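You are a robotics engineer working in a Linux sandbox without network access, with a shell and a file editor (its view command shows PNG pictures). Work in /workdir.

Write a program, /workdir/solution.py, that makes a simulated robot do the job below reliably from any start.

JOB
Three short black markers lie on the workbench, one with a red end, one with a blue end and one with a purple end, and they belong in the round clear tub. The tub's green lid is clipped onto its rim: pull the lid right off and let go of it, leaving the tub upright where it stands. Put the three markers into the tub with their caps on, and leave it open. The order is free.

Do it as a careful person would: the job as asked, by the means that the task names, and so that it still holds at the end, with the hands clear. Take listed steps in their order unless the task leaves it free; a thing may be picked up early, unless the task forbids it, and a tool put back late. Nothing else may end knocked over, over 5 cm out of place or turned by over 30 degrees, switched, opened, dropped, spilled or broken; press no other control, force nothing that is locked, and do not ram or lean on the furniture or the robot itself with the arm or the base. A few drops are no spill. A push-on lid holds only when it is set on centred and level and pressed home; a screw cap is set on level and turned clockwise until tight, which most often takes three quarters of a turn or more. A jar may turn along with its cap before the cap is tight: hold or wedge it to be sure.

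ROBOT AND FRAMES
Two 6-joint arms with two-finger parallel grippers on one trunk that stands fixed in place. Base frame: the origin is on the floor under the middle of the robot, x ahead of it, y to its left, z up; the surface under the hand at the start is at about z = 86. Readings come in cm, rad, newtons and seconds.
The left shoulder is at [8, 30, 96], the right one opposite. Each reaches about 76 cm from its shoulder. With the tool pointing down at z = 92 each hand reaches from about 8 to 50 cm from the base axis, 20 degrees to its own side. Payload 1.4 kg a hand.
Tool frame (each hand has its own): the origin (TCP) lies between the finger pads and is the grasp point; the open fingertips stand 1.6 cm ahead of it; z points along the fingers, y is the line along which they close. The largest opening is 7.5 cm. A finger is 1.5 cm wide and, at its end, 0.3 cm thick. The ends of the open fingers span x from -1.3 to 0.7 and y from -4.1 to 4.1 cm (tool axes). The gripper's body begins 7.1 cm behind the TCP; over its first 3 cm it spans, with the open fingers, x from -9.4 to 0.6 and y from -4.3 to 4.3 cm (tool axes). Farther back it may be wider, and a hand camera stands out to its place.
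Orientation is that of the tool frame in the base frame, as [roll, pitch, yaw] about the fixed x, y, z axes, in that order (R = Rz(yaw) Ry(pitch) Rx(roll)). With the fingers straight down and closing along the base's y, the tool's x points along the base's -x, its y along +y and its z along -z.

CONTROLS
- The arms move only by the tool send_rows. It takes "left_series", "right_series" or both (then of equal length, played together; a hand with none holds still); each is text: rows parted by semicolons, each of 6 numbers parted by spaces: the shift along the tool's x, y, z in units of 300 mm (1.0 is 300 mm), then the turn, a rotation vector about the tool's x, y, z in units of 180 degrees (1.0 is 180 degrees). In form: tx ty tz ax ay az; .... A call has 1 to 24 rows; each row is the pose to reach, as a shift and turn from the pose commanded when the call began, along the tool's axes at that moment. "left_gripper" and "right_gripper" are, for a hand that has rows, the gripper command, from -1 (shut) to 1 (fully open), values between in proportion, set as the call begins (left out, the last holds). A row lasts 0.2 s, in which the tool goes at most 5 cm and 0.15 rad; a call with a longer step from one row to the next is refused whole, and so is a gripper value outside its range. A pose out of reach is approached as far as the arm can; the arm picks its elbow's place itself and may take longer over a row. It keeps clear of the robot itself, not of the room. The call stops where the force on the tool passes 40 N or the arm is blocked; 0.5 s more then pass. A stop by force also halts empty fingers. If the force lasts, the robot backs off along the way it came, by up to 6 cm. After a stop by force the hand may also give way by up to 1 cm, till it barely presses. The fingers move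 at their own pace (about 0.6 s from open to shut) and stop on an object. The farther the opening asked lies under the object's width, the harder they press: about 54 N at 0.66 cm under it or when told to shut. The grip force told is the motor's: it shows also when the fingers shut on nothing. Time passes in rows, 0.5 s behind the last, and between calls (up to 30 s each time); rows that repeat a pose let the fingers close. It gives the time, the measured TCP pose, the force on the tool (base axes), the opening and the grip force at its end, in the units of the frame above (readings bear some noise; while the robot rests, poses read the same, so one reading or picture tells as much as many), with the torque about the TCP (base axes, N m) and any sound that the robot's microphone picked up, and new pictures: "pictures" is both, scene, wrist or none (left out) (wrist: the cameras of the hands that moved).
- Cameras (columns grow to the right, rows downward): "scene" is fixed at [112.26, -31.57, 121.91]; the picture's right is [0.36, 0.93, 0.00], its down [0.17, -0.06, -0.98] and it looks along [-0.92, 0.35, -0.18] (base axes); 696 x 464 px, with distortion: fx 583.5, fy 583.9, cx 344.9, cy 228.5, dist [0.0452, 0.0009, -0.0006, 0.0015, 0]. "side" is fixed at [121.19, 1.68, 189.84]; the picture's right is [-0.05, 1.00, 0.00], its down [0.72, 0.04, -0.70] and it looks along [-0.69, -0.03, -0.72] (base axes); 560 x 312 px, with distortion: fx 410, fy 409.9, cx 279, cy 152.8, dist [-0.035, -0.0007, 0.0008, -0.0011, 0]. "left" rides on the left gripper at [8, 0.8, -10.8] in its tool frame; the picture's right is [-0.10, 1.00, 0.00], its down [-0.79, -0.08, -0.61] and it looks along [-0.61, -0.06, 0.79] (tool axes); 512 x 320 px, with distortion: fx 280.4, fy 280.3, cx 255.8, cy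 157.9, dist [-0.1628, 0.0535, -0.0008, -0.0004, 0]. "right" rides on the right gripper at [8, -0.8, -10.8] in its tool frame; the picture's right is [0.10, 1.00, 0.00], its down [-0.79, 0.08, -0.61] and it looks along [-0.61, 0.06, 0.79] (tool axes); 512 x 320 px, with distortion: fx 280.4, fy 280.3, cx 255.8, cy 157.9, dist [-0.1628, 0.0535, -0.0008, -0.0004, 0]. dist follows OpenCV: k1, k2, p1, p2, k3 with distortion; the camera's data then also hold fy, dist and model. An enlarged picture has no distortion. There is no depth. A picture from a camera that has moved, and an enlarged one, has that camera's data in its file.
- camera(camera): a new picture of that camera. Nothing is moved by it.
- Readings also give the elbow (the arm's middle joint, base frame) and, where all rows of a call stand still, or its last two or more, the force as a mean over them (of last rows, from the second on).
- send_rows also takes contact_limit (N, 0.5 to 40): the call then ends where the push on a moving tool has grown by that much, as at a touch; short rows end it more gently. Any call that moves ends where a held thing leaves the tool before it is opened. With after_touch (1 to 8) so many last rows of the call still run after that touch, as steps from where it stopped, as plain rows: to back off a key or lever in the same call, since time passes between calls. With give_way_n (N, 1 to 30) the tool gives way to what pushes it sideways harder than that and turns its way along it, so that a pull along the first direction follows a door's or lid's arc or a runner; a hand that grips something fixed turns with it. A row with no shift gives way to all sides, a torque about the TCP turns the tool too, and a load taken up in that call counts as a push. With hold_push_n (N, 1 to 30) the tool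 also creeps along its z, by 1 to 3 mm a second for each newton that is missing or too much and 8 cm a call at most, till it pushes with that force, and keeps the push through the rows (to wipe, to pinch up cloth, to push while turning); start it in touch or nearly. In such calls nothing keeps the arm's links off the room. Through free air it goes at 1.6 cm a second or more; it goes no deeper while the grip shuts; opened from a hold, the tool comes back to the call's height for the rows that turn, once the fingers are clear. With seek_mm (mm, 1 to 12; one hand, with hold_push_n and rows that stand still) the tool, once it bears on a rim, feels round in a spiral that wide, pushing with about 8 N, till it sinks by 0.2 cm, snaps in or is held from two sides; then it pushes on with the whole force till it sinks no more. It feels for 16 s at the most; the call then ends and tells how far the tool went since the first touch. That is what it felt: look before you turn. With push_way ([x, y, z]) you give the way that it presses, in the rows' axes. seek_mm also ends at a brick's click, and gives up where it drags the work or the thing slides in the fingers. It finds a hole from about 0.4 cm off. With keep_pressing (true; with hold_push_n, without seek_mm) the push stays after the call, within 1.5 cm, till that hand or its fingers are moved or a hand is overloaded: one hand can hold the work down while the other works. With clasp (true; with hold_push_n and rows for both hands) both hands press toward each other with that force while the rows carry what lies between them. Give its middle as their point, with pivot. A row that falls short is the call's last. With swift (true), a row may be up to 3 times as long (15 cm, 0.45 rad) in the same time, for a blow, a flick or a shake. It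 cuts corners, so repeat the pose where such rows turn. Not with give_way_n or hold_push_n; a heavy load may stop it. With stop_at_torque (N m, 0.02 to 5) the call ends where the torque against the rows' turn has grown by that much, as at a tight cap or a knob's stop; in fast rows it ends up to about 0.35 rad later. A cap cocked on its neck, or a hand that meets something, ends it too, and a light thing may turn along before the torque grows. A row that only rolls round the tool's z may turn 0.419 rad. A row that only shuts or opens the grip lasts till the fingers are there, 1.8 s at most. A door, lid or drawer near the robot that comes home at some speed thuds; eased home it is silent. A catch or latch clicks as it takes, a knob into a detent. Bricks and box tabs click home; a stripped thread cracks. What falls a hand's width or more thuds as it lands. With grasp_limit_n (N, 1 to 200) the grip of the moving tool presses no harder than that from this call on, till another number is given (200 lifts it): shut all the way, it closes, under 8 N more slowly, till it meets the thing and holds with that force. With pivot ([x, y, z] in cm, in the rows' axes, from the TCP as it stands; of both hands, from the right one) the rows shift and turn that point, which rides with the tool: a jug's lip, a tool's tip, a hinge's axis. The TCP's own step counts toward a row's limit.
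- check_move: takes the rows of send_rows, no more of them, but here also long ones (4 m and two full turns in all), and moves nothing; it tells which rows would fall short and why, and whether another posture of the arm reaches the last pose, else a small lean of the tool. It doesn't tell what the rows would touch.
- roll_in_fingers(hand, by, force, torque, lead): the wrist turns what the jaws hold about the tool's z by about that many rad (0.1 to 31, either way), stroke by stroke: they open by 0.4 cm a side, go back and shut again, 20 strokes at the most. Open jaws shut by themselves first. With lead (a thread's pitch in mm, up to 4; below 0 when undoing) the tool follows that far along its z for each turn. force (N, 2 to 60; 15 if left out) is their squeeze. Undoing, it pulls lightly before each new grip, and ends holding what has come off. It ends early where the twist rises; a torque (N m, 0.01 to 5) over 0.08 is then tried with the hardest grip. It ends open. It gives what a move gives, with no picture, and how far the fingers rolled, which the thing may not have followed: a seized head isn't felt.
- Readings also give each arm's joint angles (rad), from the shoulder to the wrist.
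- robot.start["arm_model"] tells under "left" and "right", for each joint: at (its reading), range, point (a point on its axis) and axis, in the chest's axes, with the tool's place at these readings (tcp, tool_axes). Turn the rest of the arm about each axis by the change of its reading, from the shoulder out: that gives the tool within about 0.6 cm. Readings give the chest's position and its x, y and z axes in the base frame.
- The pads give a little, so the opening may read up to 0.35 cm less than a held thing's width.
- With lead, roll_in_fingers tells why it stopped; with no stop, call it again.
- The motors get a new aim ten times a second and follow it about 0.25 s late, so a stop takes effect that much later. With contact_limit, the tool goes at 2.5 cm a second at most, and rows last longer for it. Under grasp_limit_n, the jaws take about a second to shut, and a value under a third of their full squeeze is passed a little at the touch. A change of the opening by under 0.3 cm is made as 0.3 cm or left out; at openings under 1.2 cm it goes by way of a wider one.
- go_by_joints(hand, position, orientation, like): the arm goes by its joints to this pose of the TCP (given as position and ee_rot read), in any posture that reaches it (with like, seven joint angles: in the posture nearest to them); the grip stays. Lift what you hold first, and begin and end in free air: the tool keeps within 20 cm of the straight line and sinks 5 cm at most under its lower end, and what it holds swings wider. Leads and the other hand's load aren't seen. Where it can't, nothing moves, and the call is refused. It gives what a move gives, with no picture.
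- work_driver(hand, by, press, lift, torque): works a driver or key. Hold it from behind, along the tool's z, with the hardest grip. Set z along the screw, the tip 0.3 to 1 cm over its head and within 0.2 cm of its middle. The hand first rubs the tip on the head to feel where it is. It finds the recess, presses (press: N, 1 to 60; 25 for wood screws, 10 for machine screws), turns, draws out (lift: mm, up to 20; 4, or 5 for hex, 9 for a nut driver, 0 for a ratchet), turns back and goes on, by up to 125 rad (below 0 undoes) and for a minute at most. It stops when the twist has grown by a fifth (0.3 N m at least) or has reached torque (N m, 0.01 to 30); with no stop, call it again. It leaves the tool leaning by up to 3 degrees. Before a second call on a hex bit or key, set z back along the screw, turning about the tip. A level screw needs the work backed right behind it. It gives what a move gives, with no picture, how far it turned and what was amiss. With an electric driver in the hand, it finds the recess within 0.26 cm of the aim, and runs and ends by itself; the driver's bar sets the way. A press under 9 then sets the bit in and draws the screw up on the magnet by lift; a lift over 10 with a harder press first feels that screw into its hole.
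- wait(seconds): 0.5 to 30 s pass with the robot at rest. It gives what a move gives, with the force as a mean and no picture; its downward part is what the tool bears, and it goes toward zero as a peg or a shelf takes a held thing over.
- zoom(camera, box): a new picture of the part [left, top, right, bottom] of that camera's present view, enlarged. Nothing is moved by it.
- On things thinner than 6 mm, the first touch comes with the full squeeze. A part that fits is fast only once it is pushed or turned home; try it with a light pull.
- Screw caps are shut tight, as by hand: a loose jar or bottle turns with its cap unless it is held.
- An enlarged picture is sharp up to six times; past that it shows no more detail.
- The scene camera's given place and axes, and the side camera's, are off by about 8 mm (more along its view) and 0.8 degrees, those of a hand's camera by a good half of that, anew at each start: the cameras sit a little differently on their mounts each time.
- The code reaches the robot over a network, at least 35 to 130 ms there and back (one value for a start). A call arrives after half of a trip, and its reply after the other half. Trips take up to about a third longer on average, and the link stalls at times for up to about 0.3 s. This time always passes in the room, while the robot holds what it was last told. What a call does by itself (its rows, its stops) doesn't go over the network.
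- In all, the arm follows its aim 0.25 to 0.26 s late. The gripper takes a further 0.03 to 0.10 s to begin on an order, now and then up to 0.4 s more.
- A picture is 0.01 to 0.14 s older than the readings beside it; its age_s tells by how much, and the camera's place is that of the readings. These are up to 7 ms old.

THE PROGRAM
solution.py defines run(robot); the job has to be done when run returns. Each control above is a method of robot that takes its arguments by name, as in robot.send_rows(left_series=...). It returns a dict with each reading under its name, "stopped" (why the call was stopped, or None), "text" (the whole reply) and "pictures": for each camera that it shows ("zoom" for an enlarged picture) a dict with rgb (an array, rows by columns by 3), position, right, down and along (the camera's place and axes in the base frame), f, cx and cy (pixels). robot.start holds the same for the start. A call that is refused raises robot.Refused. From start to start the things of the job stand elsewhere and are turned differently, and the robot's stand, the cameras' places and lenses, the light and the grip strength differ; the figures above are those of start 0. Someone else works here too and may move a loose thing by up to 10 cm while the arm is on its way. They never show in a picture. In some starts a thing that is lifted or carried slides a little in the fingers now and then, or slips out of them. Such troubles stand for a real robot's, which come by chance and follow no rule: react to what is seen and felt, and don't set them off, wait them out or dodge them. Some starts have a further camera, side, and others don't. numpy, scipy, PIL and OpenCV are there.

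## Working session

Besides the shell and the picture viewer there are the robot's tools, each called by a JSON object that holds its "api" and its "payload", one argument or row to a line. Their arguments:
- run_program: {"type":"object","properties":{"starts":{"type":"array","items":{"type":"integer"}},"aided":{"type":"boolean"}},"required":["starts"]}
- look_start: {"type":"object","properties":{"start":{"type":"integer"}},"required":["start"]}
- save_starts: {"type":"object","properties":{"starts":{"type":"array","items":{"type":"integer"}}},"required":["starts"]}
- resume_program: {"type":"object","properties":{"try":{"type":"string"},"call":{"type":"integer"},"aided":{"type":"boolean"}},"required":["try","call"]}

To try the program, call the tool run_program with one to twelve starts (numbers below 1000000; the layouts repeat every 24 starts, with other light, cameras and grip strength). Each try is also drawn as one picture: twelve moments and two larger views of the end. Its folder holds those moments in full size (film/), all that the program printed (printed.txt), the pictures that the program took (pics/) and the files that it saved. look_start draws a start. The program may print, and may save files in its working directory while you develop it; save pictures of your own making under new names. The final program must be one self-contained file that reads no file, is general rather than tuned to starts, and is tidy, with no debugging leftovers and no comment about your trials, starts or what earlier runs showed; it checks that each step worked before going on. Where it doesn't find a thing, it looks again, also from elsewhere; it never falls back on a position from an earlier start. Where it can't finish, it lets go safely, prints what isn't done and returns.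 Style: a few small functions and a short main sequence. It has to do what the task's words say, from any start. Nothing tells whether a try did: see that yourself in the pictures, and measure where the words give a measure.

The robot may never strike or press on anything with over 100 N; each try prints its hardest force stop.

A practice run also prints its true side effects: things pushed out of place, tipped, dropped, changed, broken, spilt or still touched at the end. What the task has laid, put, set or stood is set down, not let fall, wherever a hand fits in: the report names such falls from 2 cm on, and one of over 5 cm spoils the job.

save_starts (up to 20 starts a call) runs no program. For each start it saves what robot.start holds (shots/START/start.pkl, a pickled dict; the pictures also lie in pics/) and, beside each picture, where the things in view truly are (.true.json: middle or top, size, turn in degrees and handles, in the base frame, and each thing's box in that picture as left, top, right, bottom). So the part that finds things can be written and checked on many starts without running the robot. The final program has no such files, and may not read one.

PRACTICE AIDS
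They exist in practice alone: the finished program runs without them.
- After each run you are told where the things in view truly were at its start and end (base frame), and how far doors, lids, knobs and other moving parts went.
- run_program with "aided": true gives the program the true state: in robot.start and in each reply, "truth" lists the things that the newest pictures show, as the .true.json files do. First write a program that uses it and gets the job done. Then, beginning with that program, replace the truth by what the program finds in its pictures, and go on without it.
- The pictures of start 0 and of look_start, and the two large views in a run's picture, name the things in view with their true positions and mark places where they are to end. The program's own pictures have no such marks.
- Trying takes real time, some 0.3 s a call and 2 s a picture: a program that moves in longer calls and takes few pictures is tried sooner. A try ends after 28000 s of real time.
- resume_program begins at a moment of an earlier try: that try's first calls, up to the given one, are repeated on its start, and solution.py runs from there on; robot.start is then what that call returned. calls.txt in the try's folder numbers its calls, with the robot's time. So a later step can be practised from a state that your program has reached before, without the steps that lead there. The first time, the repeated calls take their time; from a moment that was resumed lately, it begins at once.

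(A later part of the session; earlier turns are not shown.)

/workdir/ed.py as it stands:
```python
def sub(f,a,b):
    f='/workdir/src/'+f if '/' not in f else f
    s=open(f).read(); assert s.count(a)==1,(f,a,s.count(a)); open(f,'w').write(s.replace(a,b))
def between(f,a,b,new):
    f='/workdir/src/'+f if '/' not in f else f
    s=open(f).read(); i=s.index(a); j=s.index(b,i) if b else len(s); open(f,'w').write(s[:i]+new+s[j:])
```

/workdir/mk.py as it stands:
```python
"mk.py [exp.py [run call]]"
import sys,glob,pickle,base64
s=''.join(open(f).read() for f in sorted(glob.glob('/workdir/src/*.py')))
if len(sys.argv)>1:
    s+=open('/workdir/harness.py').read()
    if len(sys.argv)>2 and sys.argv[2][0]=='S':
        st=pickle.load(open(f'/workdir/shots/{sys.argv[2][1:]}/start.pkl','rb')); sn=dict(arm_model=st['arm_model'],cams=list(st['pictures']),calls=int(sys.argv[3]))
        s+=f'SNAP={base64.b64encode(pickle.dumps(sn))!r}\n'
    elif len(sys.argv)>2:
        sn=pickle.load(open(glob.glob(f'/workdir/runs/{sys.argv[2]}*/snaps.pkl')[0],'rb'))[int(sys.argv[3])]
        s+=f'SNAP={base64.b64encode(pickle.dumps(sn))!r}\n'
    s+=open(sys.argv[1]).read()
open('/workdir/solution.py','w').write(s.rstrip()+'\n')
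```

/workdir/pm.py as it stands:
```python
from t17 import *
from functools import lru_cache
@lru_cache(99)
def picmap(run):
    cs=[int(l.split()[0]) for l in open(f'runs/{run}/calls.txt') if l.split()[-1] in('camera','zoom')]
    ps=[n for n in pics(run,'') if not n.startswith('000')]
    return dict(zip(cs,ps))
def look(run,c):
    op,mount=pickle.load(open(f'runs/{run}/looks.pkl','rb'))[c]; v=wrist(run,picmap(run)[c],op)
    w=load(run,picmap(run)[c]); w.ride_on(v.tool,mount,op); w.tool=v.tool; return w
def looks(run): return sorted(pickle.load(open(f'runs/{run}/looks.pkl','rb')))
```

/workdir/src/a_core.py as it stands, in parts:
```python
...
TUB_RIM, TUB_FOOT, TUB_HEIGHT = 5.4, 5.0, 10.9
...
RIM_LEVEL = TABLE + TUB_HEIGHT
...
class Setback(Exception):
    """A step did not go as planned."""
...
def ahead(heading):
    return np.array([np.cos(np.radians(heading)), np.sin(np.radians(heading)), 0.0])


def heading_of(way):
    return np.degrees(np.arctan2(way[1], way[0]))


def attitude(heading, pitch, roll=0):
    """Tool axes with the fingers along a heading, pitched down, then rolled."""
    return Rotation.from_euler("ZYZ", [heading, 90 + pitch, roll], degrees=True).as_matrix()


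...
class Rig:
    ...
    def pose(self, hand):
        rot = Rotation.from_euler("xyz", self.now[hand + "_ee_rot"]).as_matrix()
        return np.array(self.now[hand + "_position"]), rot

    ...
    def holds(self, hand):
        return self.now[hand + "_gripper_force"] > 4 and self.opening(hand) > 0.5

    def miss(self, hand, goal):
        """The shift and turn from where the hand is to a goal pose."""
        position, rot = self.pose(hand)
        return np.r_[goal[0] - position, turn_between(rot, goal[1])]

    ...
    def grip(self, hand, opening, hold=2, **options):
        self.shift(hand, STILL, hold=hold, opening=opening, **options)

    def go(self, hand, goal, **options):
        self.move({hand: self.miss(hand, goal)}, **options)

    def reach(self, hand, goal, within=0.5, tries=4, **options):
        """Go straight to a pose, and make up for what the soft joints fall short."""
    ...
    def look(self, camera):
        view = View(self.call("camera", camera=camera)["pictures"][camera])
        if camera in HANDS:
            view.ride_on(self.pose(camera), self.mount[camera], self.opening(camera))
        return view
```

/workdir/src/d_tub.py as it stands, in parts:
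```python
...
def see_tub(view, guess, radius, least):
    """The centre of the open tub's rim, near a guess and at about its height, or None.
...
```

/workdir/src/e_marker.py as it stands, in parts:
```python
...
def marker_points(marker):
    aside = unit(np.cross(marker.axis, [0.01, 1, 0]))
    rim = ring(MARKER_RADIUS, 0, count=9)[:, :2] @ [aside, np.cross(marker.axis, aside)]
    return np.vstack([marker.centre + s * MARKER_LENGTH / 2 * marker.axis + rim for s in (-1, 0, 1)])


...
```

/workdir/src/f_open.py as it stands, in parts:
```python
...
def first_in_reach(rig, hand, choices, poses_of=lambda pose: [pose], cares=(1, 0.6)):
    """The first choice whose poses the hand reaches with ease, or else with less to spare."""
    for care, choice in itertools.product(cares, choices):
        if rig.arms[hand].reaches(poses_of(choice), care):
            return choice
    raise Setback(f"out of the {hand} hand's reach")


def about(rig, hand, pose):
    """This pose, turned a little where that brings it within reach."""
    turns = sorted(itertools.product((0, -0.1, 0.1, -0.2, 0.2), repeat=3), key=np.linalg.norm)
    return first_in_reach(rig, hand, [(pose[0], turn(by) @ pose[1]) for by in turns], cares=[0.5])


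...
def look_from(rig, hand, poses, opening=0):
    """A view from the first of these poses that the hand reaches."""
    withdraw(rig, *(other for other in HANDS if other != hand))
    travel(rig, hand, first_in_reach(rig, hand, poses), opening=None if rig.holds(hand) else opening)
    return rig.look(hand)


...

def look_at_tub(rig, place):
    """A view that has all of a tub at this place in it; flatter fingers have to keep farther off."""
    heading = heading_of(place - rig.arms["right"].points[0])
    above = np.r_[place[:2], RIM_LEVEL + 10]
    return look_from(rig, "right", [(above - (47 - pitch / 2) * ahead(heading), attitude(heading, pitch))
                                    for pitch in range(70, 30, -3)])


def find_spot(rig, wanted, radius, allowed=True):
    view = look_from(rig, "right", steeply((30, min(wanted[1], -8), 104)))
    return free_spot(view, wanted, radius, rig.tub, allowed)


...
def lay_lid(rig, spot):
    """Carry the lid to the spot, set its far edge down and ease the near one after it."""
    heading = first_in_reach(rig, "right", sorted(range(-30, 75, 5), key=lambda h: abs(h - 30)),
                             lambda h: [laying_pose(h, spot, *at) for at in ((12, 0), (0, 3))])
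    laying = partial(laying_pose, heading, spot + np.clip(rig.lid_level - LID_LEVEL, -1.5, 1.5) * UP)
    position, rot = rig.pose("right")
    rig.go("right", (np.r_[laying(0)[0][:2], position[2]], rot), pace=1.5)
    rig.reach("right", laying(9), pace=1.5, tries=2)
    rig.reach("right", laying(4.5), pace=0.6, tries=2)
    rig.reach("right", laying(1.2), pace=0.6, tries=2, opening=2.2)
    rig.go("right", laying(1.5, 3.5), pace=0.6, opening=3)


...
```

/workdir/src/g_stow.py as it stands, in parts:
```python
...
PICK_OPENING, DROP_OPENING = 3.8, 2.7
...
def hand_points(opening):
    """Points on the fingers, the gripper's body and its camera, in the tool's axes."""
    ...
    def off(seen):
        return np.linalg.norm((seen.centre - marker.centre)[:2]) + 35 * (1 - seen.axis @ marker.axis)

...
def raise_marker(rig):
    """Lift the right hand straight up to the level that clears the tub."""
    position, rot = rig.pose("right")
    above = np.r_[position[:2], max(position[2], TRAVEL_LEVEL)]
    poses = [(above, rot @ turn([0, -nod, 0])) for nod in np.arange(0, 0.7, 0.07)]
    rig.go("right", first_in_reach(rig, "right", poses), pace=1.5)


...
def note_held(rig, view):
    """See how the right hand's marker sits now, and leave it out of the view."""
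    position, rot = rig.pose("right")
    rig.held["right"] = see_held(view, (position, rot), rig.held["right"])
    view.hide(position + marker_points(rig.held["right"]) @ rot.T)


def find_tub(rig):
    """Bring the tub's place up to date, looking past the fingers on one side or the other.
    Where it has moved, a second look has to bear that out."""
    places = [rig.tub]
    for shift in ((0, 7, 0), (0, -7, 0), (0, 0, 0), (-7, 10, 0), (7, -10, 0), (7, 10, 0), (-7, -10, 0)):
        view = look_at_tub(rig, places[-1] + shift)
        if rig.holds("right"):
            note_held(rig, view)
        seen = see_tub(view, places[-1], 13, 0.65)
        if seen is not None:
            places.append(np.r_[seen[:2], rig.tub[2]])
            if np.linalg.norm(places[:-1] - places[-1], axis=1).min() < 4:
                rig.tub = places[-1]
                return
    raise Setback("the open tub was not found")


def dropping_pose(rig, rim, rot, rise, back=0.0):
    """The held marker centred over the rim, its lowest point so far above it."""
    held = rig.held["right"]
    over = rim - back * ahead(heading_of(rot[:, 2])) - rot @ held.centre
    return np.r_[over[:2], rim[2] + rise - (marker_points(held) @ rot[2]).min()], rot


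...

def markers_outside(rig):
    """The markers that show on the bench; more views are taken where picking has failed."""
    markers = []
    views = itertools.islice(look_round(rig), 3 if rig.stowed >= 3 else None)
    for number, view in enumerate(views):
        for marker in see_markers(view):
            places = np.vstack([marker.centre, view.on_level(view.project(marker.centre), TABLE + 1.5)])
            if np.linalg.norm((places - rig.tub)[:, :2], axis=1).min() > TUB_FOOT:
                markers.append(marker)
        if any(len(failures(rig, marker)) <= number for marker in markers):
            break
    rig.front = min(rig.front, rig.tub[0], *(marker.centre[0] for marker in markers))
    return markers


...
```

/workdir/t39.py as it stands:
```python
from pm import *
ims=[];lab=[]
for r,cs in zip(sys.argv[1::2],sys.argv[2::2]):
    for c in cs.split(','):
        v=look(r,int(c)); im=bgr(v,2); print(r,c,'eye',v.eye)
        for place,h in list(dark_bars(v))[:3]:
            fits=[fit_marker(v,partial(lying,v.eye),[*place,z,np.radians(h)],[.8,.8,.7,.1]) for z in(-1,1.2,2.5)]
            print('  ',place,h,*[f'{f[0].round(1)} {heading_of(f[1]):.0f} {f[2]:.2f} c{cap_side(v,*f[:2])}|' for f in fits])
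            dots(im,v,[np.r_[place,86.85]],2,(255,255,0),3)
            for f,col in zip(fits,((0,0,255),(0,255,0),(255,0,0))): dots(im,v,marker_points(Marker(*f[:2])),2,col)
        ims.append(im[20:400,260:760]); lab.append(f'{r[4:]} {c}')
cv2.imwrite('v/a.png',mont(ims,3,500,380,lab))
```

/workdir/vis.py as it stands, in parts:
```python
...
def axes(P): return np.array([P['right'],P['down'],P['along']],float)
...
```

View /workdir/v/a.png

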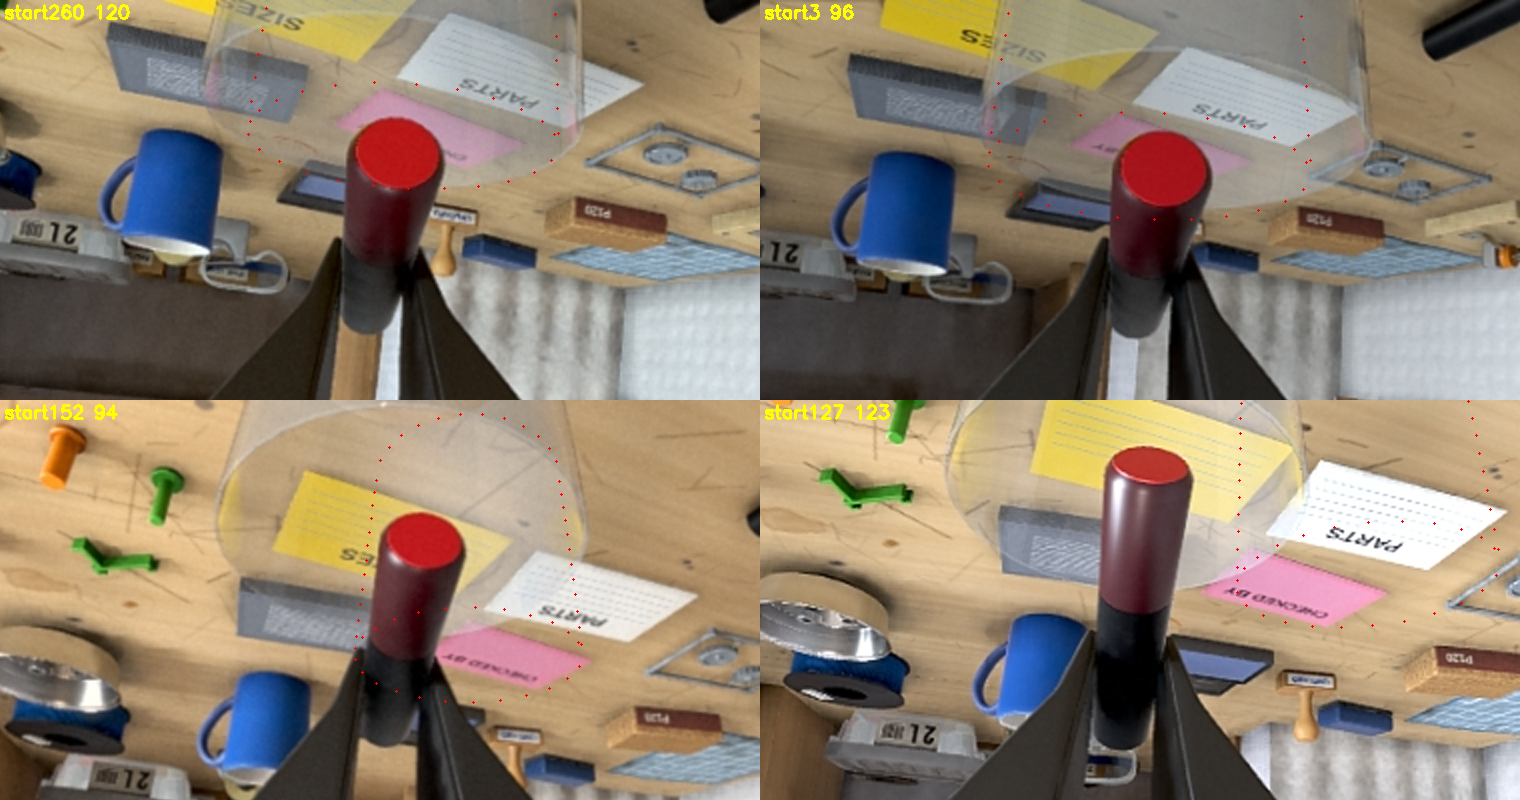

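```bash
cd /workdir && cat > /tmp/p.py <<'EOF'
import sys,re; sys.path.insert(0,'/workdir')
from ed import sub, between
between('f_open.py','def look_at_tub','def find_spot','''def look_at_tub(rig, place, aside=0, beyond=0):
    """A view that has all of a tub at this place in it; flatter fingers have to keep farther off."""
    heading = heading_of(place - rig.arms["right"].points[0])
    above = np.r_[place[:2], RIM_LEVEL + 10] + aside * ahead(heading + 90)
    return look_from(rig, "right", [
        (above + (beyond + pitch / 2 - 47) * ahead(heading), attitude(heading, pitch))
        for pitch in range(70, 30, -3)])


''')
sub('g_stow.py','''    for shift in ((0, 7, 0), (0, -7, 0), (0, 0, 0), (-7, 10, 0), (7, -10, 0), (7, 10, 0), (-7, -10, 0)):
        view = look_at_tub(rig, places[-1] + shift)
''','''    for aside, beyond in ((9, 0), (-9, 0), (0, 0), (9, -7), (-9, -7), (18, 0), (-18, 0), (0, 6)):
        view = look_at_tub(rig, places[-1], aside, beyond)
''')
between('g_stow.py','def dropping_pose','def markers_outside','''def dropping_pose(rig, rim, rot, rise, back=0.4):
    """The held marker over the rim, its lowest point so far above it, its top clear of the far side."""
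    held = rig.held["right"]
    over = rim - back * ahead(heading_of(rot[:, 2])) - rot @ held.centre
    return np.r_[over[:2], rim[2] + rise - (marker_points(held) @ rot[2]).min()], rot


def aim_at_tub(rig):
    """Bring the marker up to the tub; the rim as the hand has it there, and the hand's axes."""
    raise_marker(rig)
    find_tub(rig)
    heading = heading_of(rig.tub - rig.arms["right"].points[0])
    rim = rig.tub - 0.6 * ahead(heading)
    rot = first_in_reach(rig, "right", (attitude(heading, pitch) for pitch in range(66, 30, -3)),
                         lambda rot: [dropping_pose(rig, rim, rot, *at) for at in ((4, 0.4), (-4, -1))])
    rig.reach("right", dropping_pose(rig, rim, rot, 2.5, 2.4), pace=1.2, within=0.6)
    view = rig.look("right")
    note_held(rig, view)
    closer = see_tub(view, rim, 1.5, 0.3)
    return closer if closer is not None and np.linalg.norm((closer - rim)[:2]) < 1.6 else rim, rot


def put_in(rig):
    """Lower the right hand's marker into the tub as far as the fingers fit, and let go."""
    rim, rot = aim_at_tub(rig)
    dropping = partial(dropping_pose, rig, rim, rot)
    rig.reach("right", dropping(1.2), pace=0.6, within=0.2)
    points = dropping(0, 0)[0] - rim + hand_points(DROP_OPENING) @ rot.T
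    depth = points[np.hypot(points[:, 0], points[:, 1]) > TUB_RIM - 1.4, 2].min()
    try:
        rig.reach("right", dropping(-depth / 2), pace=0.5, within=0.3, tries=2)
        if rig.miss("right", dropping(-depth / 2))[2] < -1:
            raise Setback("the marker came down on the rim")
        rig.go("right", dropping(-depth), pace=0.5)
        rig.grip("right", DROP_OPENING, hold=5)
    finally:
        rig.stowed += not rig.holds("right")
        rig.go("right", dropping(4), pace=0.8)


''')
sub('f_open.py','''    position, rot = rig.pose("right")
    rig.go("right", (np.r_[laying(0)[0][:2], position[2]], rot), pace=1.5)
''','''    position, rot = laying(0)
    above = np.r_[position[:2], rig.pose("right")[0][2]]
    rig.go("right", about(rig, "right", (above, attitude(heading, 15, 90))), pace=1.5)
''')
EOF
python /tmp/p.py; python mk.py; python t39.py 040_start76 146
```

```text
040_start76 146 eye [39.95 -5.25 96.06]Traceback (most recent call last):
  File "/workdir/t39.py", line 7, in <module>
    fits=[fit_marker(v,partial(lying,v.eye),[*place,z,np.radians(h)],[.8,.8,.7,.1]) for z in(-1,1.2,2.5)]
          ~~~~~~~~~~^^^^^^^^^^^^^^^^^^^^^^^^^^^^^^^^^^^^^^^^^^^^^^^^^^^^^^^^^^^^^^^
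TypeError: fit_marker() missing 1 required positional argument: 'doubt'
```

```bash
cd /workdir && ls && wc -l src/* && cat src/a_core.py src/b_view.py
```

```text
cands.pkl
cl.sh
dev.py
drift.py
drops.py
dv.py
e1.py
e2.py
e3.py
e4.py
e5.py
e6.py
e7.py
e8.py
ed.py
exp.py
fallback_037.py
harness.py
ident.py
kin.py
l2.sh
lg.sh
lib.py
mk.py
mk.sh
mont.py
old_sol.py
pics
pm.py
runs
shots
show.py
solution.py
src
start0
sv.py
t1.py
t10.py
t11.py
t12.py
t13.py
t14.py
t15.py
t16.py
t17.py
t18.py
t19.py
t2.py
t20.py
t21.py
t22.py
t23.py
t24.py
t25.py
t26.py
t27.py
t28.py
t29.py
t3.py
t30.py
t31.py
t32.py
t33.py
t34.pkl
t34.py
t35.py
t36.py
t37.pkl
t37.py
t38.py
t39.py
t4.py
t40.py
t41.py
t42.py
t5.py
t6.py
t7.py
t8.py
t9.py
truth.py
v
vis.py
x1.py
x10.py
x11.py
x12.py
x13.py
x2.py
x3.py
x4.py
x5.py
x6.py
x7.py
x8.py
x9.py
  250 src/a_core.py
  104 src/b_view.py
  113 src/c_lid.py
   55 src/d_tub.py
  157 src/e_marker.py
  314 src/f_open.py
  256 src/g_stow.py
 1249 total
"""Pull the lid off the tub, lay it aside and put the three markers in.

Lengths are in cm, forces in N; headings and pitches are in degrees.
"""
import contextlib
import itertools
import re
from collections import namedtuple
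from functools import cache, partial

import cv2
import numpy as np
from scipy.optimize import least_squares
from scipy.spatial.transform import Rotation

HANDS = ("left", "right")
UP = np.array([0.0, 0.0, 1.0])
STILL = np.zeros(3)
TABLE = 86.0
TUB_RIM, TUB_FOOT, TUB_HEIGHT = 5.4, 5.0, 10.9
LID_RADIUS, LID_HEIGHT = 5.85, 1.1
RIM_LEVEL = TABLE + TUB_HEIGHT
LID_LEVEL = RIM_LEVEL - 0.25
TRAVEL_LEVEL = RIM_LEVEL + 5.5
MARKER_LENGTH, MARKER_RADIUS = 8.25, 0.85
FULL_OPENING = 7.5
FINGERTIP = np.array([0.1, 0.0, 1.55])
JOINTS = [0, 1, 3, 4, 5, 6]
JOINT_MARGIN = np.array([0.1, 0.1, 0.7, 0.12, 0.22, 0.1])
JOINT_STIFFNESS = np.array([8000.0] * 3 + [1000.0] * 3)  # N cm / rad
JOINT_PLAY = np.array([3.5, 11, 7, 6, 5, 5]) / 1000  # rad by which friction holds a joint back


class Setback(Exception):
    """A step did not go as planned."""


@contextlib.contextmanager
def trying():
    """Let a step fail, so that the caller can look again."""
    try:
        yield
    except Setback as why:
        print("setback:", why)


# ---------------------------------------------------------------- geometry

def unit(v):
    return v / np.linalg.norm(v, axis=-1, keepdims=True)


def turn(rotvec):
    return Rotation.from_rotvec(rotvec).as_matrix()


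def turn_between(a, b):
    return Rotation.from_matrix(b @ a.T).as_rotvec()


def tilt_to(normal, most=1.0):
    """The rotation that leans the vertical toward this normal, by no more than most (rad)."""
    lean = np.cross(UP, unit(normal))
    return turn(lean * min(1, most / (np.linalg.norm(lean) + 1e-9)))


def ahead(heading):
    return np.array([np.cos(np.radians(heading)), np.sin(np.radians(heading)), 0.0])


def heading_of(way):
    return np.degrees(np.arctan2(way[1], way[0]))


def attitude(heading, pitch, roll=0):
    """Tool axes with the fingers along a heading, pitched down, then rolled."""
    return Rotation.from_euler("ZYZ", [heading, 90 + pitch, roll], degrees=True).as_matrix()


def ring(radius, height, start=0.0, end=2 * np.pi, count=40):
    a = np.linspace(start, end, count)
    return np.c_[radius * np.cos(a), radius * np.sin(a), np.full(count, height)]


# ---------------------------------------------------------------- the robot

class Arm:
    """Kinematics of one arm."""

    def __init__(self, model, chest):
        self.rest, self.limits, self.axes, self.points = (
            np.array(model[key], float)[JOINTS] for key in ("at", "range", "axis", "point"))
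        self.points += chest
        self.tcp = np.array(model["tcp"]) + chest
        self.tool = np.array(model["tool_axes"]).T

    def forward(self, angles):
        """The tool's position, axes and Jacobian at these joint angles."""
        rot, shift, joints = np.eye(3), np.zeros(3), []
        for axis, point, angle in zip(self.axes, self.points, angles - self.rest):
            joints.append((rot @ axis, rot @ point + shift))
            step = cv2.Rodrigues(axis * angle)[0]
            shift = shift + rot @ (point - step @ point)
            rot = rot @ step
        position = rot @ self.tcp + shift
        axes, points = map(np.array, zip(*joints))
        return position, rot @ self.tool, np.c_[np.cross(axes, position - points), axes].T

    def solve(self, position, rot):
        """Joint angles for a pose, or None where it is out of reach."""
        angles, weight = self.rest.copy(), np.array([1, 1, 1, 20, 20, 20.0])
        for _ in range(40):
            p, r, jac = self.forward(angles)
            miss = weight * np.r_[position - p, turn_between(r, rot)]
            if np.linalg.norm(miss) < 0.05:
                return angles
            jac = weight[:, None] * jac
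            step = np.linalg.solve(jac.T @ jac + np.eye(6), jac.T @ miss)
            angles = np.clip(angles + step * min(1, 0.4 / np.abs(step).max()), *self.limits.T)
        return None

    def reaches(self, poses, care=1.0):
        """Whether all these poses keep clear of the joints' ends and of a stretched elbow."""
        for pose in poses:
            angles = self.solve(*pose)
            if angles is None or any(np.abs(angles[:, None] - self.limits).min(1) < care * JOINT_MARGIN):
                return False
        return True


class Rig:
    """The robot, commanded in the base frame."""

    def __init__(self, robot):
        self.robot, self.now = robot, dict(robot.start)
        chest = np.array(self.now["chest position"])
        self.arms = {h: Arm(self.now["arm_model"][h], chest) for h in HANDS}
        self.fixed_cameras = [c for c in self.now["pictures"] if c not in HANDS]
        self.aim = {h: self.pose(h)[1] for h in HANDS}
        self.mount = {h: np.zeros(3) for h in HANDS}
        self.lead = {h: np.zeros(6) for h in HANDS}
        self.held = {}  # how a marker sits in a hand, in the tool's axes
        self.tub = None  # the centre of the rim, where it was last seen
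        self.lid_level = LID_LEVEL  # as the last close look had it
        self.front = np.inf  # the least x at which a thing was seen on the bench
        self.failed = []  # places and grasps at which no marker was got
        self.lid_loose = False
        self.lid_hooked = False  # and so perhaps askew on the rim
        self.stowed = 0

    def call(self, name, **arguments):
        before = {h: self.angles(h) for h in HANDS}
        try:
            reply = getattr(self.robot, name)(**arguments)
        except self.robot.Refused as why:
            raise Setback(f"{name} was refused: {why}") from why
        self.now.update(reply)
        for sound in re.findall("pop|snap", str(reply.get("heard"))):
            self.lid_loose = sound == "pop"
        for hand in HANDS:
            self.lead[hand] = self.lead_for(hand, self.angles(hand) - before[hand], 0.003)
            if reply.get("stopped"):
                self.aim[hand], self.lead[hand] = self.pose(hand)[1], np.zeros(6)
        return reply

    def angles(self, hand):
        return np.array(self.now[hand + "_joint angles"])[JOINTS]

    def jacobian(self, hand):
        return self.arms[hand].forward(self.angles(hand))[2]

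    def lead_for(self, hand, change, least):
        """How far the command is ahead of each joint, once they have turned that way."""
        return np.where(np.abs(change) > least, np.sign(change) * JOINT_PLAY, self.lead[hand])

    def pose(self, hand):
        rot = Rotation.from_euler("xyz", self.now[hand + "_ee_rot"]).as_matrix()
        return np.array(self.now[hand + "_position"]), rot

    def force(self, hand):
        return np.array(self.now[hand + "_wrist_force"])

    def opening(self, hand):
        return self.now[hand + "_opening"]

    def holds(self, hand):
        return self.now[hand + "_gripper_force"] > 4 and self.opening(hand) > 0.5

    def miss(self, hand, goal):
        """The shift and turn from where the hand is to a goal pose."""
        position, rot = self.pose(hand)
        return np.r_[goal[0] - position, turn_between(rot, goal[1])]

    def give(self, hand, force):
        """The shift and turn of the command that make the fingertips push so."""
        jac = self.jacobian(hand)
        wrench = np.r_[force, np.cross(self.pose(hand)[1] @ FINGERTIP, force)]
        return jac @ (jac.T @ wrench / JOINT_STIFFNESS)

    def take_up_play(self, hand, step):
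        """What to add to a step so that the joints which reverse start at once."""
        jac = self.jacobian(hand)
        lead = self.lead_for(hand, np.linalg.lstsq(jac, step, rcond=1e-4)[0], 0.001)
        extra, self.lead[hand] = jac @ (lead - self.lead[hand]), lead
        return extra

    def move(self, steps, pace=3.0, hold=1, opening=None, free=True, **options):
        """Shift and turn the hands, {hand: step}."""
        count = max(np.linalg.norm(s[:3]) / pace + np.linalg.norm(s[3:]) / min(0.11, pace / 15)
                    for s in steps.values())
        count = int(np.clip(np.ceil(count), 1, 24 - hold))
        for hand, step in steps.items():
            extra = self.take_up_play(hand, step) if free else 0
            rows = [extra + step * min(1, (i + 1) / count) for i in range(count + hold)]
            axes = self.aim[hand]
            options[hand + "_series"] = "; ".join(
                " ".join(f"{v:.5f}" for v in np.r_[row[:3] @ axes / 30, row[3:] @ axes / np.pi])
                for row in rows)
            if opening is not None:
                options[hand + "_gripper"] = 2 * opening / FULL_OPENING - 1
            self.aim[hand] = turn(rows[-1][3:]) @ axes
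        stopped = self.call("send_rows", **options).get("stopped")
        if stopped:
            raise Setback(stopped.split(";")[0])

    def shift(self, hand, shift, **options):
        self.move({hand: np.r_[shift, STILL]}, **options)

    def grip(self, hand, opening, hold=2, **options):
        self.shift(hand, STILL, hold=hold, opening=opening, **options)

    def go(self, hand, goal, **options):
        self.move({hand: self.miss(hand, goal)}, **options)

    def reach(self, hand, goal, within=0.5, tries=4, **options):
        """Go straight to a pose, and make up for what the soft joints fall short."""
        if not self.arms[hand].reaches([goal], 0.3):
            raise Setback(f"out of the {hand} hand's reach")
        for _ in range(tries):
            self.go(hand, goal, **options)
            if np.linalg.norm(self.miss(hand, goal) * [1, 1, 1, 5, 5, 5]) < within:
                break

    def look(self, camera):
        view = View(self.call("camera", camera=camera)["pictures"][camera])
        if camera in HANDS:
            view.ride_on(self.pose(camera), self.mount[camera], self.opening(camera))
        return view


# ---------------------------------------------------------------- pictures

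FINGER_HULL = np.array([[0.6, 0, 1.6], [-1.3, 0, 1.0], [-8, 0, -6], [0.6, 0, -6],
                        [0.6, 0.35, 1.6], [0.6, 2.9, -4.5], [0.6, 3.2, -6], [-8, 3.2, -6]])
FINGER_END = np.array([[0.6, 0.75, -1.2], [0.6, 0.53, 0.2], [0.6, 0.3, 1.55], [0.6, 0, 1.55],
                       [-0.3, 0, 1.55], [-0.65, 0, 1.33], [-1.2, 0, 0.68]])
PALM = np.array([[x, y, -5.2] for x in (0.8, -9) for y in (-7, 0, 7)] +
                [[3.5, y, -8.0] for y in (-7, 0, 7)])


def finger(points, side, opening):
    return (points + [0, opening / 2, 0]) * [1, side, 1]


class View:
    """A picture with its camera; clear marks what the own hand does not hide."""

    def __init__(self, picture):
        self.rgb = picture["rgb"].astype(np.float32)
        self.eye = np.array(picture["position"], float)
        self.axes = np.array([picture[key] for key in ("right", "down", "along")], float)
        self.f = picture["f"]
        self.matrix = np.array([[self.f, 0, picture["cx"]],
                                [0, picture.get("fy", self.f), picture["cy"]], [0, 0, 1.0]])
        self.dist = np.array(picture.get("dist", np.zeros(5)), float)
        self.clear = np.zeros(self.rgb.shape[:2], np.float32)
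        self.clear[3:-3, 3:-3] = 1

    def ride_on(self, pose, mount, opening):
        position, rot = pose
        self.eye = self.eye + rot @ mount
        for hull in (finger(FINGER_HULL, -1, opening), finger(FINGER_HULL, 1, opening), PALM):
            self.hide(position + hull @ rot.T)

    def hide(self, points):
        outline = cv2.convexHull(self.project(points).astype(np.int32))
        cv2.fillConvexPoly(self.clear, outline, 0)
        cv2.polylines(self.clear, [outline], True, 0, 5)

    def project(self, points):
        local = (np.reshape(points, (-1, 3)) - self.eye) @ self.axes.T
        depth = np.maximum(local[:, 2], 0.5 * np.hypot(local[:, 0], local[:, 1]) + 1e-3)
        flat = local[:, :2] / depth[:, None]
        r2 = (flat ** 2).sum(1, keepdims=True)
        bent = flat * (1 + self.dist[0] * r2 + self.dist[1] * r2 ** 2)
        pixels = bent * np.diag(self.matrix)[:2] + self.matrix[:2, 2]
        return pixels.reshape(np.shape(points)[:-1] + (2,))

    def rays(self, pixels):
        flat = cv2.undistortPointsIter(np.reshape(pixels, (-1, 1, 2)).astype(float), self.matrix,
                                       self.dist, None, None, (3, 30, 1e-7))[:, 0]
        return unit(np.c_[flat, np.ones(len(flat))] @ self.axes)

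    def on_level(self, pixels, height):
        rays = self.rays(pixels)
        return self.eye + rays * (height - self.eye[2]) / rays[:, 2:]


def sample(image, pixels):
    places = np.reshape(pixels, (-1, pixels.shape[-2], 2)).astype(np.float32)
    return cv2.remap(image, places, None, cv2.INTER_LINEAR).reshape(pixels.shape[:-1] + image.shape[2:])


def across(view, *curves):
    """The points of these curves, and the picture's unit normals to them."""
    normals = [unit(np.gradient(view.project(c), axis=0)) @ [[0, -1], [1, 0]] for c in curves]
    return np.vstack(curves), np.vstack(normals)


def climb(score, start, spread, count=300, rounds=9):
    """The parameters near start that score best, by rounds of ever closer trials."""
    rng, best, cover = np.random.default_rng(0), np.array(start, float), np.diag(np.square(spread))
    for _ in range(rounds):
        trials = np.vstack([best, rng.multivariate_normal(best, cover, count)])
        elite = trials[np.argsort(-score(trials))[:count // 12]]
        best, cover = elite[0], 0.15 * cover + np.cov(elite.T)
    return best


def densify(line, count):
    """Points along a picture's polyline, with the normals to their left."""
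    length = np.r_[0, np.cumsum(np.linalg.norm(np.diff(line, axis=0), axis=1))]
    at = np.linspace(0, length[-1], count)
    points = np.c_[np.interp(at, length, line[:, 0]), np.interp(at, length, line[:, 1])]
    return points, unit(np.gradient(points, axis=0)) @ [[0, -1], [1, 0]]


def mount_error(view, pose):
    """How far the hand camera sits off its given place, from the open fingertips."""
    position, rot = pose
    light = cv2.GaussianBlur(np.log(view.rgb[..., 0] + 15), (0, 0), 0.8)
    shifts = np.mgrid[-24:24.1:0.5, -24:24.1:0.5].reshape(2, -1).T
    tips, seen = [], []
    for side in (-1, 1):
        end = position + finger(FINGER_END, side, FULL_OPENING) @ rot.T
        points, normals = densify(view.project(end), 50)
        places, out = points + shifts[:, None], -side * normals
        edge = np.tanh(2 * (sample(light, places + out) - sample(light, places - out)))
        tips.append(end[2])
        seen.append(view.project(end[2]) + shifts[edge.mean(1).argmax()])
    fit = least_squares(lambda m: (view.project(np.array(tips) - rot @ m) - seen).ravel(), STILL)
    return fit.x if np.linalg.norm(fit.x) < 1.6 and fit.cost < 4 else None
```

```bash
cd /workdir && cat src/c_lid.py src/d_tub.py
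```

```text
# ---------------------------------------------------------------- seeing the lid

def greenness(view):
    r, g, b = cv2.GaussianBlur(view.rgb, (0, 0), 0.7).transpose(2, 0, 1)
    return np.where((b > 0.5 * g) & (b < 1.1 * g), (g - r) / (g + r + 30), np.float32(0))


def green_outlines(view):
    """Points round the largest green patches, by a strict and by laxer measures of green."""
    green = cv2.resize(greenness(view), None, fx=3, fy=3)
    for rank, level in itertools.product((0, 1), (0.15, 0.08, 0.04)):
        blobs = cv2.findContours(np.uint8(green > level), cv2.RETR_EXTERNAL, cv2.CHAIN_APPROX_NONE)[0]
        for blob in sorted(blobs, key=cv2.contourArea, reverse=True)[rank:rank + 1]:
            pixels = (blob[::max(1, len(blob) // 130), 0] - 1.0) / 3
            pixels = pixels[sample(view.clear, pixels) > 0.9]
            if cv2.contourArea(blob) > 1000 and len(pixels) > 40:
                yield pixels


def lid_edges(centre, normal, eye):
    """The lid's hem, the near edge of its top and the edge that bounds it above, seen from the eye."""
    rot = tilt_to(normal)
    x, y, z = (eye - centre) @ rot
    middle, half = np.arctan2(y, x), np.arccos(min(0.999, LID_RADIUS / np.hypot(x, y)))
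    hem = ring(LID_RADIUS, -LID_HEIGHT / 2, middle - half, middle + half)
    near, far = (ring(LID_RADIUS - 0.02, LID_HEIGHT / 2 - 0.02, middle + half, middle - half + more)
                 for more in (0, 2 * np.pi * (z > LID_HEIGHT / 2)))
    return centre + np.array([hem, near, far]) @ rot.T


def signed_distance(points, polygon):
    edge, to = np.roll(polygon, -1, 0) - polygon, points[:, None] - polygon
    along = np.clip((to * edge).sum(2) / ((edge ** 2).sum(1) + 1e-9), 0, 1)
    distance = np.linalg.norm(to - along[..., None] * edge, axis=2).min(1)
    crossed = (((to[..., 1] > 0) != (to[..., 1] > edge[:, 1]))
               & (to[..., 0] < to[..., 1] * edge[:, 0] / (edge[:, 1] + 1e-12)))
    return np.where(crossed.sum(1) % 2, -distance, distance)


def fit_lid(view, pixels, guess):
    """The lid's centre and normal from a green outline, and the share of it that fits.
    Where glare whitens the lid's top, the green ends at the skirt."""
    rays = view.rays(pixels)
    facing = Rotation.align_vectors([UP], [rays.mean(0)])[0].as_matrix()

    def flat(directions):
        local = unit(directions) @ facing.T
        return view.f * local[:, :2] / np.maximum(local[:, 2:], 0.05)

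    def misfit(x):
        hem, near, far = map(flat, lid_edges(x[:3], np.r_[x[3:], 1], view.eye) - view.eye)
        whole, skirt = (signed_distance(flat(rays), np.vstack([hem, top])) for top in (far, near))
        skirt = np.hypot(skirt, 0.6)
        return np.r_[np.where(np.abs(whole) < skirt, whole, skirt), 0.1 * (x[:3] - guess), 6 * x[3:]]

    fits = []
    for rise in (0, -1, 1):
        x = np.r_[guess + rise * UP, 0, 0]
        for scale in (30, 4, 1):
            fit = least_squares(misfit, x, loss="cauchy", f_scale=scale,
                                x_scale=[1, 1, 1, 0.1, 0.1], max_nfev=20)
            x = fit.x
        fits.append(fit)
    best = min(fits, key=lambda fit: fit.cost)
    return best.x[:3], unit(np.r_[best.x[3:], 1]), np.mean(np.abs(best.fun[:-5]) < 1.3)


def refine_lid(view, centre, normal):
    """Lay the lid's edges on the picture's; colour alone fades where the lid is seen aslant."""
    hem, near, far = lid_edges(centre, normal, view.eye)
    curves = [hem, np.linspace(hem[-1], near[0], 24), near, np.linspace(near[-1], hem[0], 24)]
    if (view.eye - centre) @ normal > 2 * LID_HEIGHT:
        curves.append(far)
    points, inward = across(view, *(curve[2:-2] for curve in curves))
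    shown = sample(view.clear, view.project(points)) > 0.9
    spokes, inward = points[shown] - centre, inward[shown]
    tones, green = np.sqrt(cv2.GaussianBlur(view.rgb, (0, 0), 0.6) + 5), greenness(view)

    def score(trials):
        tilts = np.c_[trials[:, 3:], np.zeros(len(trials))]
        pixels = view.project(trials[:, None, :3] + spokes + np.cross(tilts[:, None], spokes))
        step = np.linalg.norm(sample(tones, pixels + inward) - sample(tones, pixels - inward), axis=-1)
        inside, outside = (np.clip(sample(green, pixels + k * inward), 0, 0.25) for k in (2.5, -2.5))
        return (np.tanh(step / 3) * (0.3 + np.tanh(inside / 0.04)) + 2 * (inside - outside)).mean(1)

    best = climb(score, np.r_[centre, 0, 0], [0.4, 0.4, 0.15, 0.02, 0.02], rounds=12)
    return best[:3], turn(np.r_[best[3:], 0]) @ normal


def could_be_lid(view, centre, normal):
    """Whether a lid at this place would be over the bench, about level, and green on top or skirt."""
    hem, near, far = lid_edges(centre, normal, view.eye)
    for low, high in ((hem[::-1], near), (near, far)):
        pixels = view.project(np.vstack(np.linspace(low, high, 7)[2:-2]))
        green = sample(greenness(view), pixels)[sample(view.clear, pixels) > 0.9]
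        if len(green) > 30 and np.all(np.percentile(green, [15, 50]) > [0.03, 0.09]):
            return normal[2] > 0.9 and np.all(np.abs(centre - [50, -10, TABLE + 9]) < [30, 50, 13])
    return False


def see_lid(view, guess=None):
    """The centre and normal of the lid in this view, or None."""
    for pixels in green_outlines(view):
        rays = view.rays(pixels)
        span = np.arccos((rays @ rays.T).min())
        by_size = view.eye + unit(rays.mean(0)) * LID_RADIUS / np.sin(span / 2)
        for start in ([] if guess is None else [guess]) + [by_size]:
            centre, normal, share = fit_lid(view, pixels, start)
            if share > 0.6 and could_be_lid(view, centre, normal):
                return refine_lid(view, centre, normal)
    return None


# ---------------------------------------------------------------- seeing the open tub

EDGE_STEPS = np.array([[0.15], [0.15], [0.18], [0.15], [0.08]])  # foot, side, far rim, side, near rim


def tub_edges(eye, trials, count=24):
    """The tub's edges for each trial (rim centre and tilt), with more plastic on their left."""
    to = eye - trials[:, :3]
    taper = (TUB_RIM - TUB_FOOT) / TUB_HEIGHT
    middle = np.arctan2(to[:, 1], to[:, 0])[:, None, None]
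    half = np.arccos(np.minimum(0.99, (TUB_RIM + taper * to[:, 2]) / np.hypot(*to[:, :2].T)))
    t, one = np.linspace(0.04, 0.96, count), np.ones(count)
    halves = np.array([2 * t - 1, one, 1 - 2 * t, -one, 1 - 2 * t])
    angle = middle + half[:, None, None] * halves + np.outer([0, 0, 2 * np.pi, 0, 0], t)
    depth = TUB_HEIGHT * np.array([one, 1 - t, 0 * t, t, 0 * t]) + 0 * angle
    radius = TUB_RIM - taper * depth
    spokes = np.stack([radius * np.cos(angle), radius * np.sin(angle), -depth], -1)
    tilts = np.c_[trials[:, 3:], np.zeros(len(trials))]
    return trials[:, None, None, :3] + spokes + np.cross(tilts[:, None, None], spokes)


def tub_score(view, width):
    """A measure of how well trials lie on the steps from wood to paler plastic."""
    light = np.log(cv2.GaussianBlur(view.rgb, (0, 0), 0.55 * width) + 20)
    pale = light[..., 2] - light[..., 0]

    def score(trials):
        pixels = view.project(tub_edges(view.eye, trials))
        along = np.gradient(pixels, axis=2)
        inward = width * unit(along) @ [[0, -1], [1, 0]]
        step = sample(pale, pixels + inward) - sample(pale, pixels - inward)
        shown = sample(view.clear, pixels) * np.linalg.norm(along, axis=-1).clip(0, 5)
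        likely = np.tanh(2 * step / EDGE_STEPS) / (1 + (0.4 * step / EDGE_STEPS) ** 4)
        return (likely * shown).sum((1, 2)) / (shown.sum((1, 2)) + 100)

    return score


def see_tub(view, guess, radius, least):
    """The centre of the open tub's rim, near a guess and at about its height, or None.
    At least that share of its edges has to be in view."""
    coarse, fine = tub_score(view, 4), tub_score(view, 2.5)

    def doubt(trials):
        return 0.15 * (trials[:, 2] - guess[2]) ** 2 + 10 * (trials[:, 3:] ** 2).sum(1)

    shifts = np.mgrid[-radius:radius:0.5, -radius:radius:0.5].reshape(2, -1).T
    trials = np.r_[guess, 0, 0] + np.pad(shifts, ((0, 0), (0, 3)))
    best, spread = trials[coarse(trials).argmax()], np.array([0.5, 0.5, 0.3, 0.03, 0.03])
    for score, scale in ((coarse, 1), (fine, 0.5)):
        best = climb(lambda trials: score(trials) - doubt(trials), best, scale * spread, 200, 8)
    shown = sample(view.clear, view.project(tub_edges(view.eye, best[None]))).mean()
    return best[:3] if shown > least and fine(best[None])[0] > 0.26 + 0.22 * least else None
```

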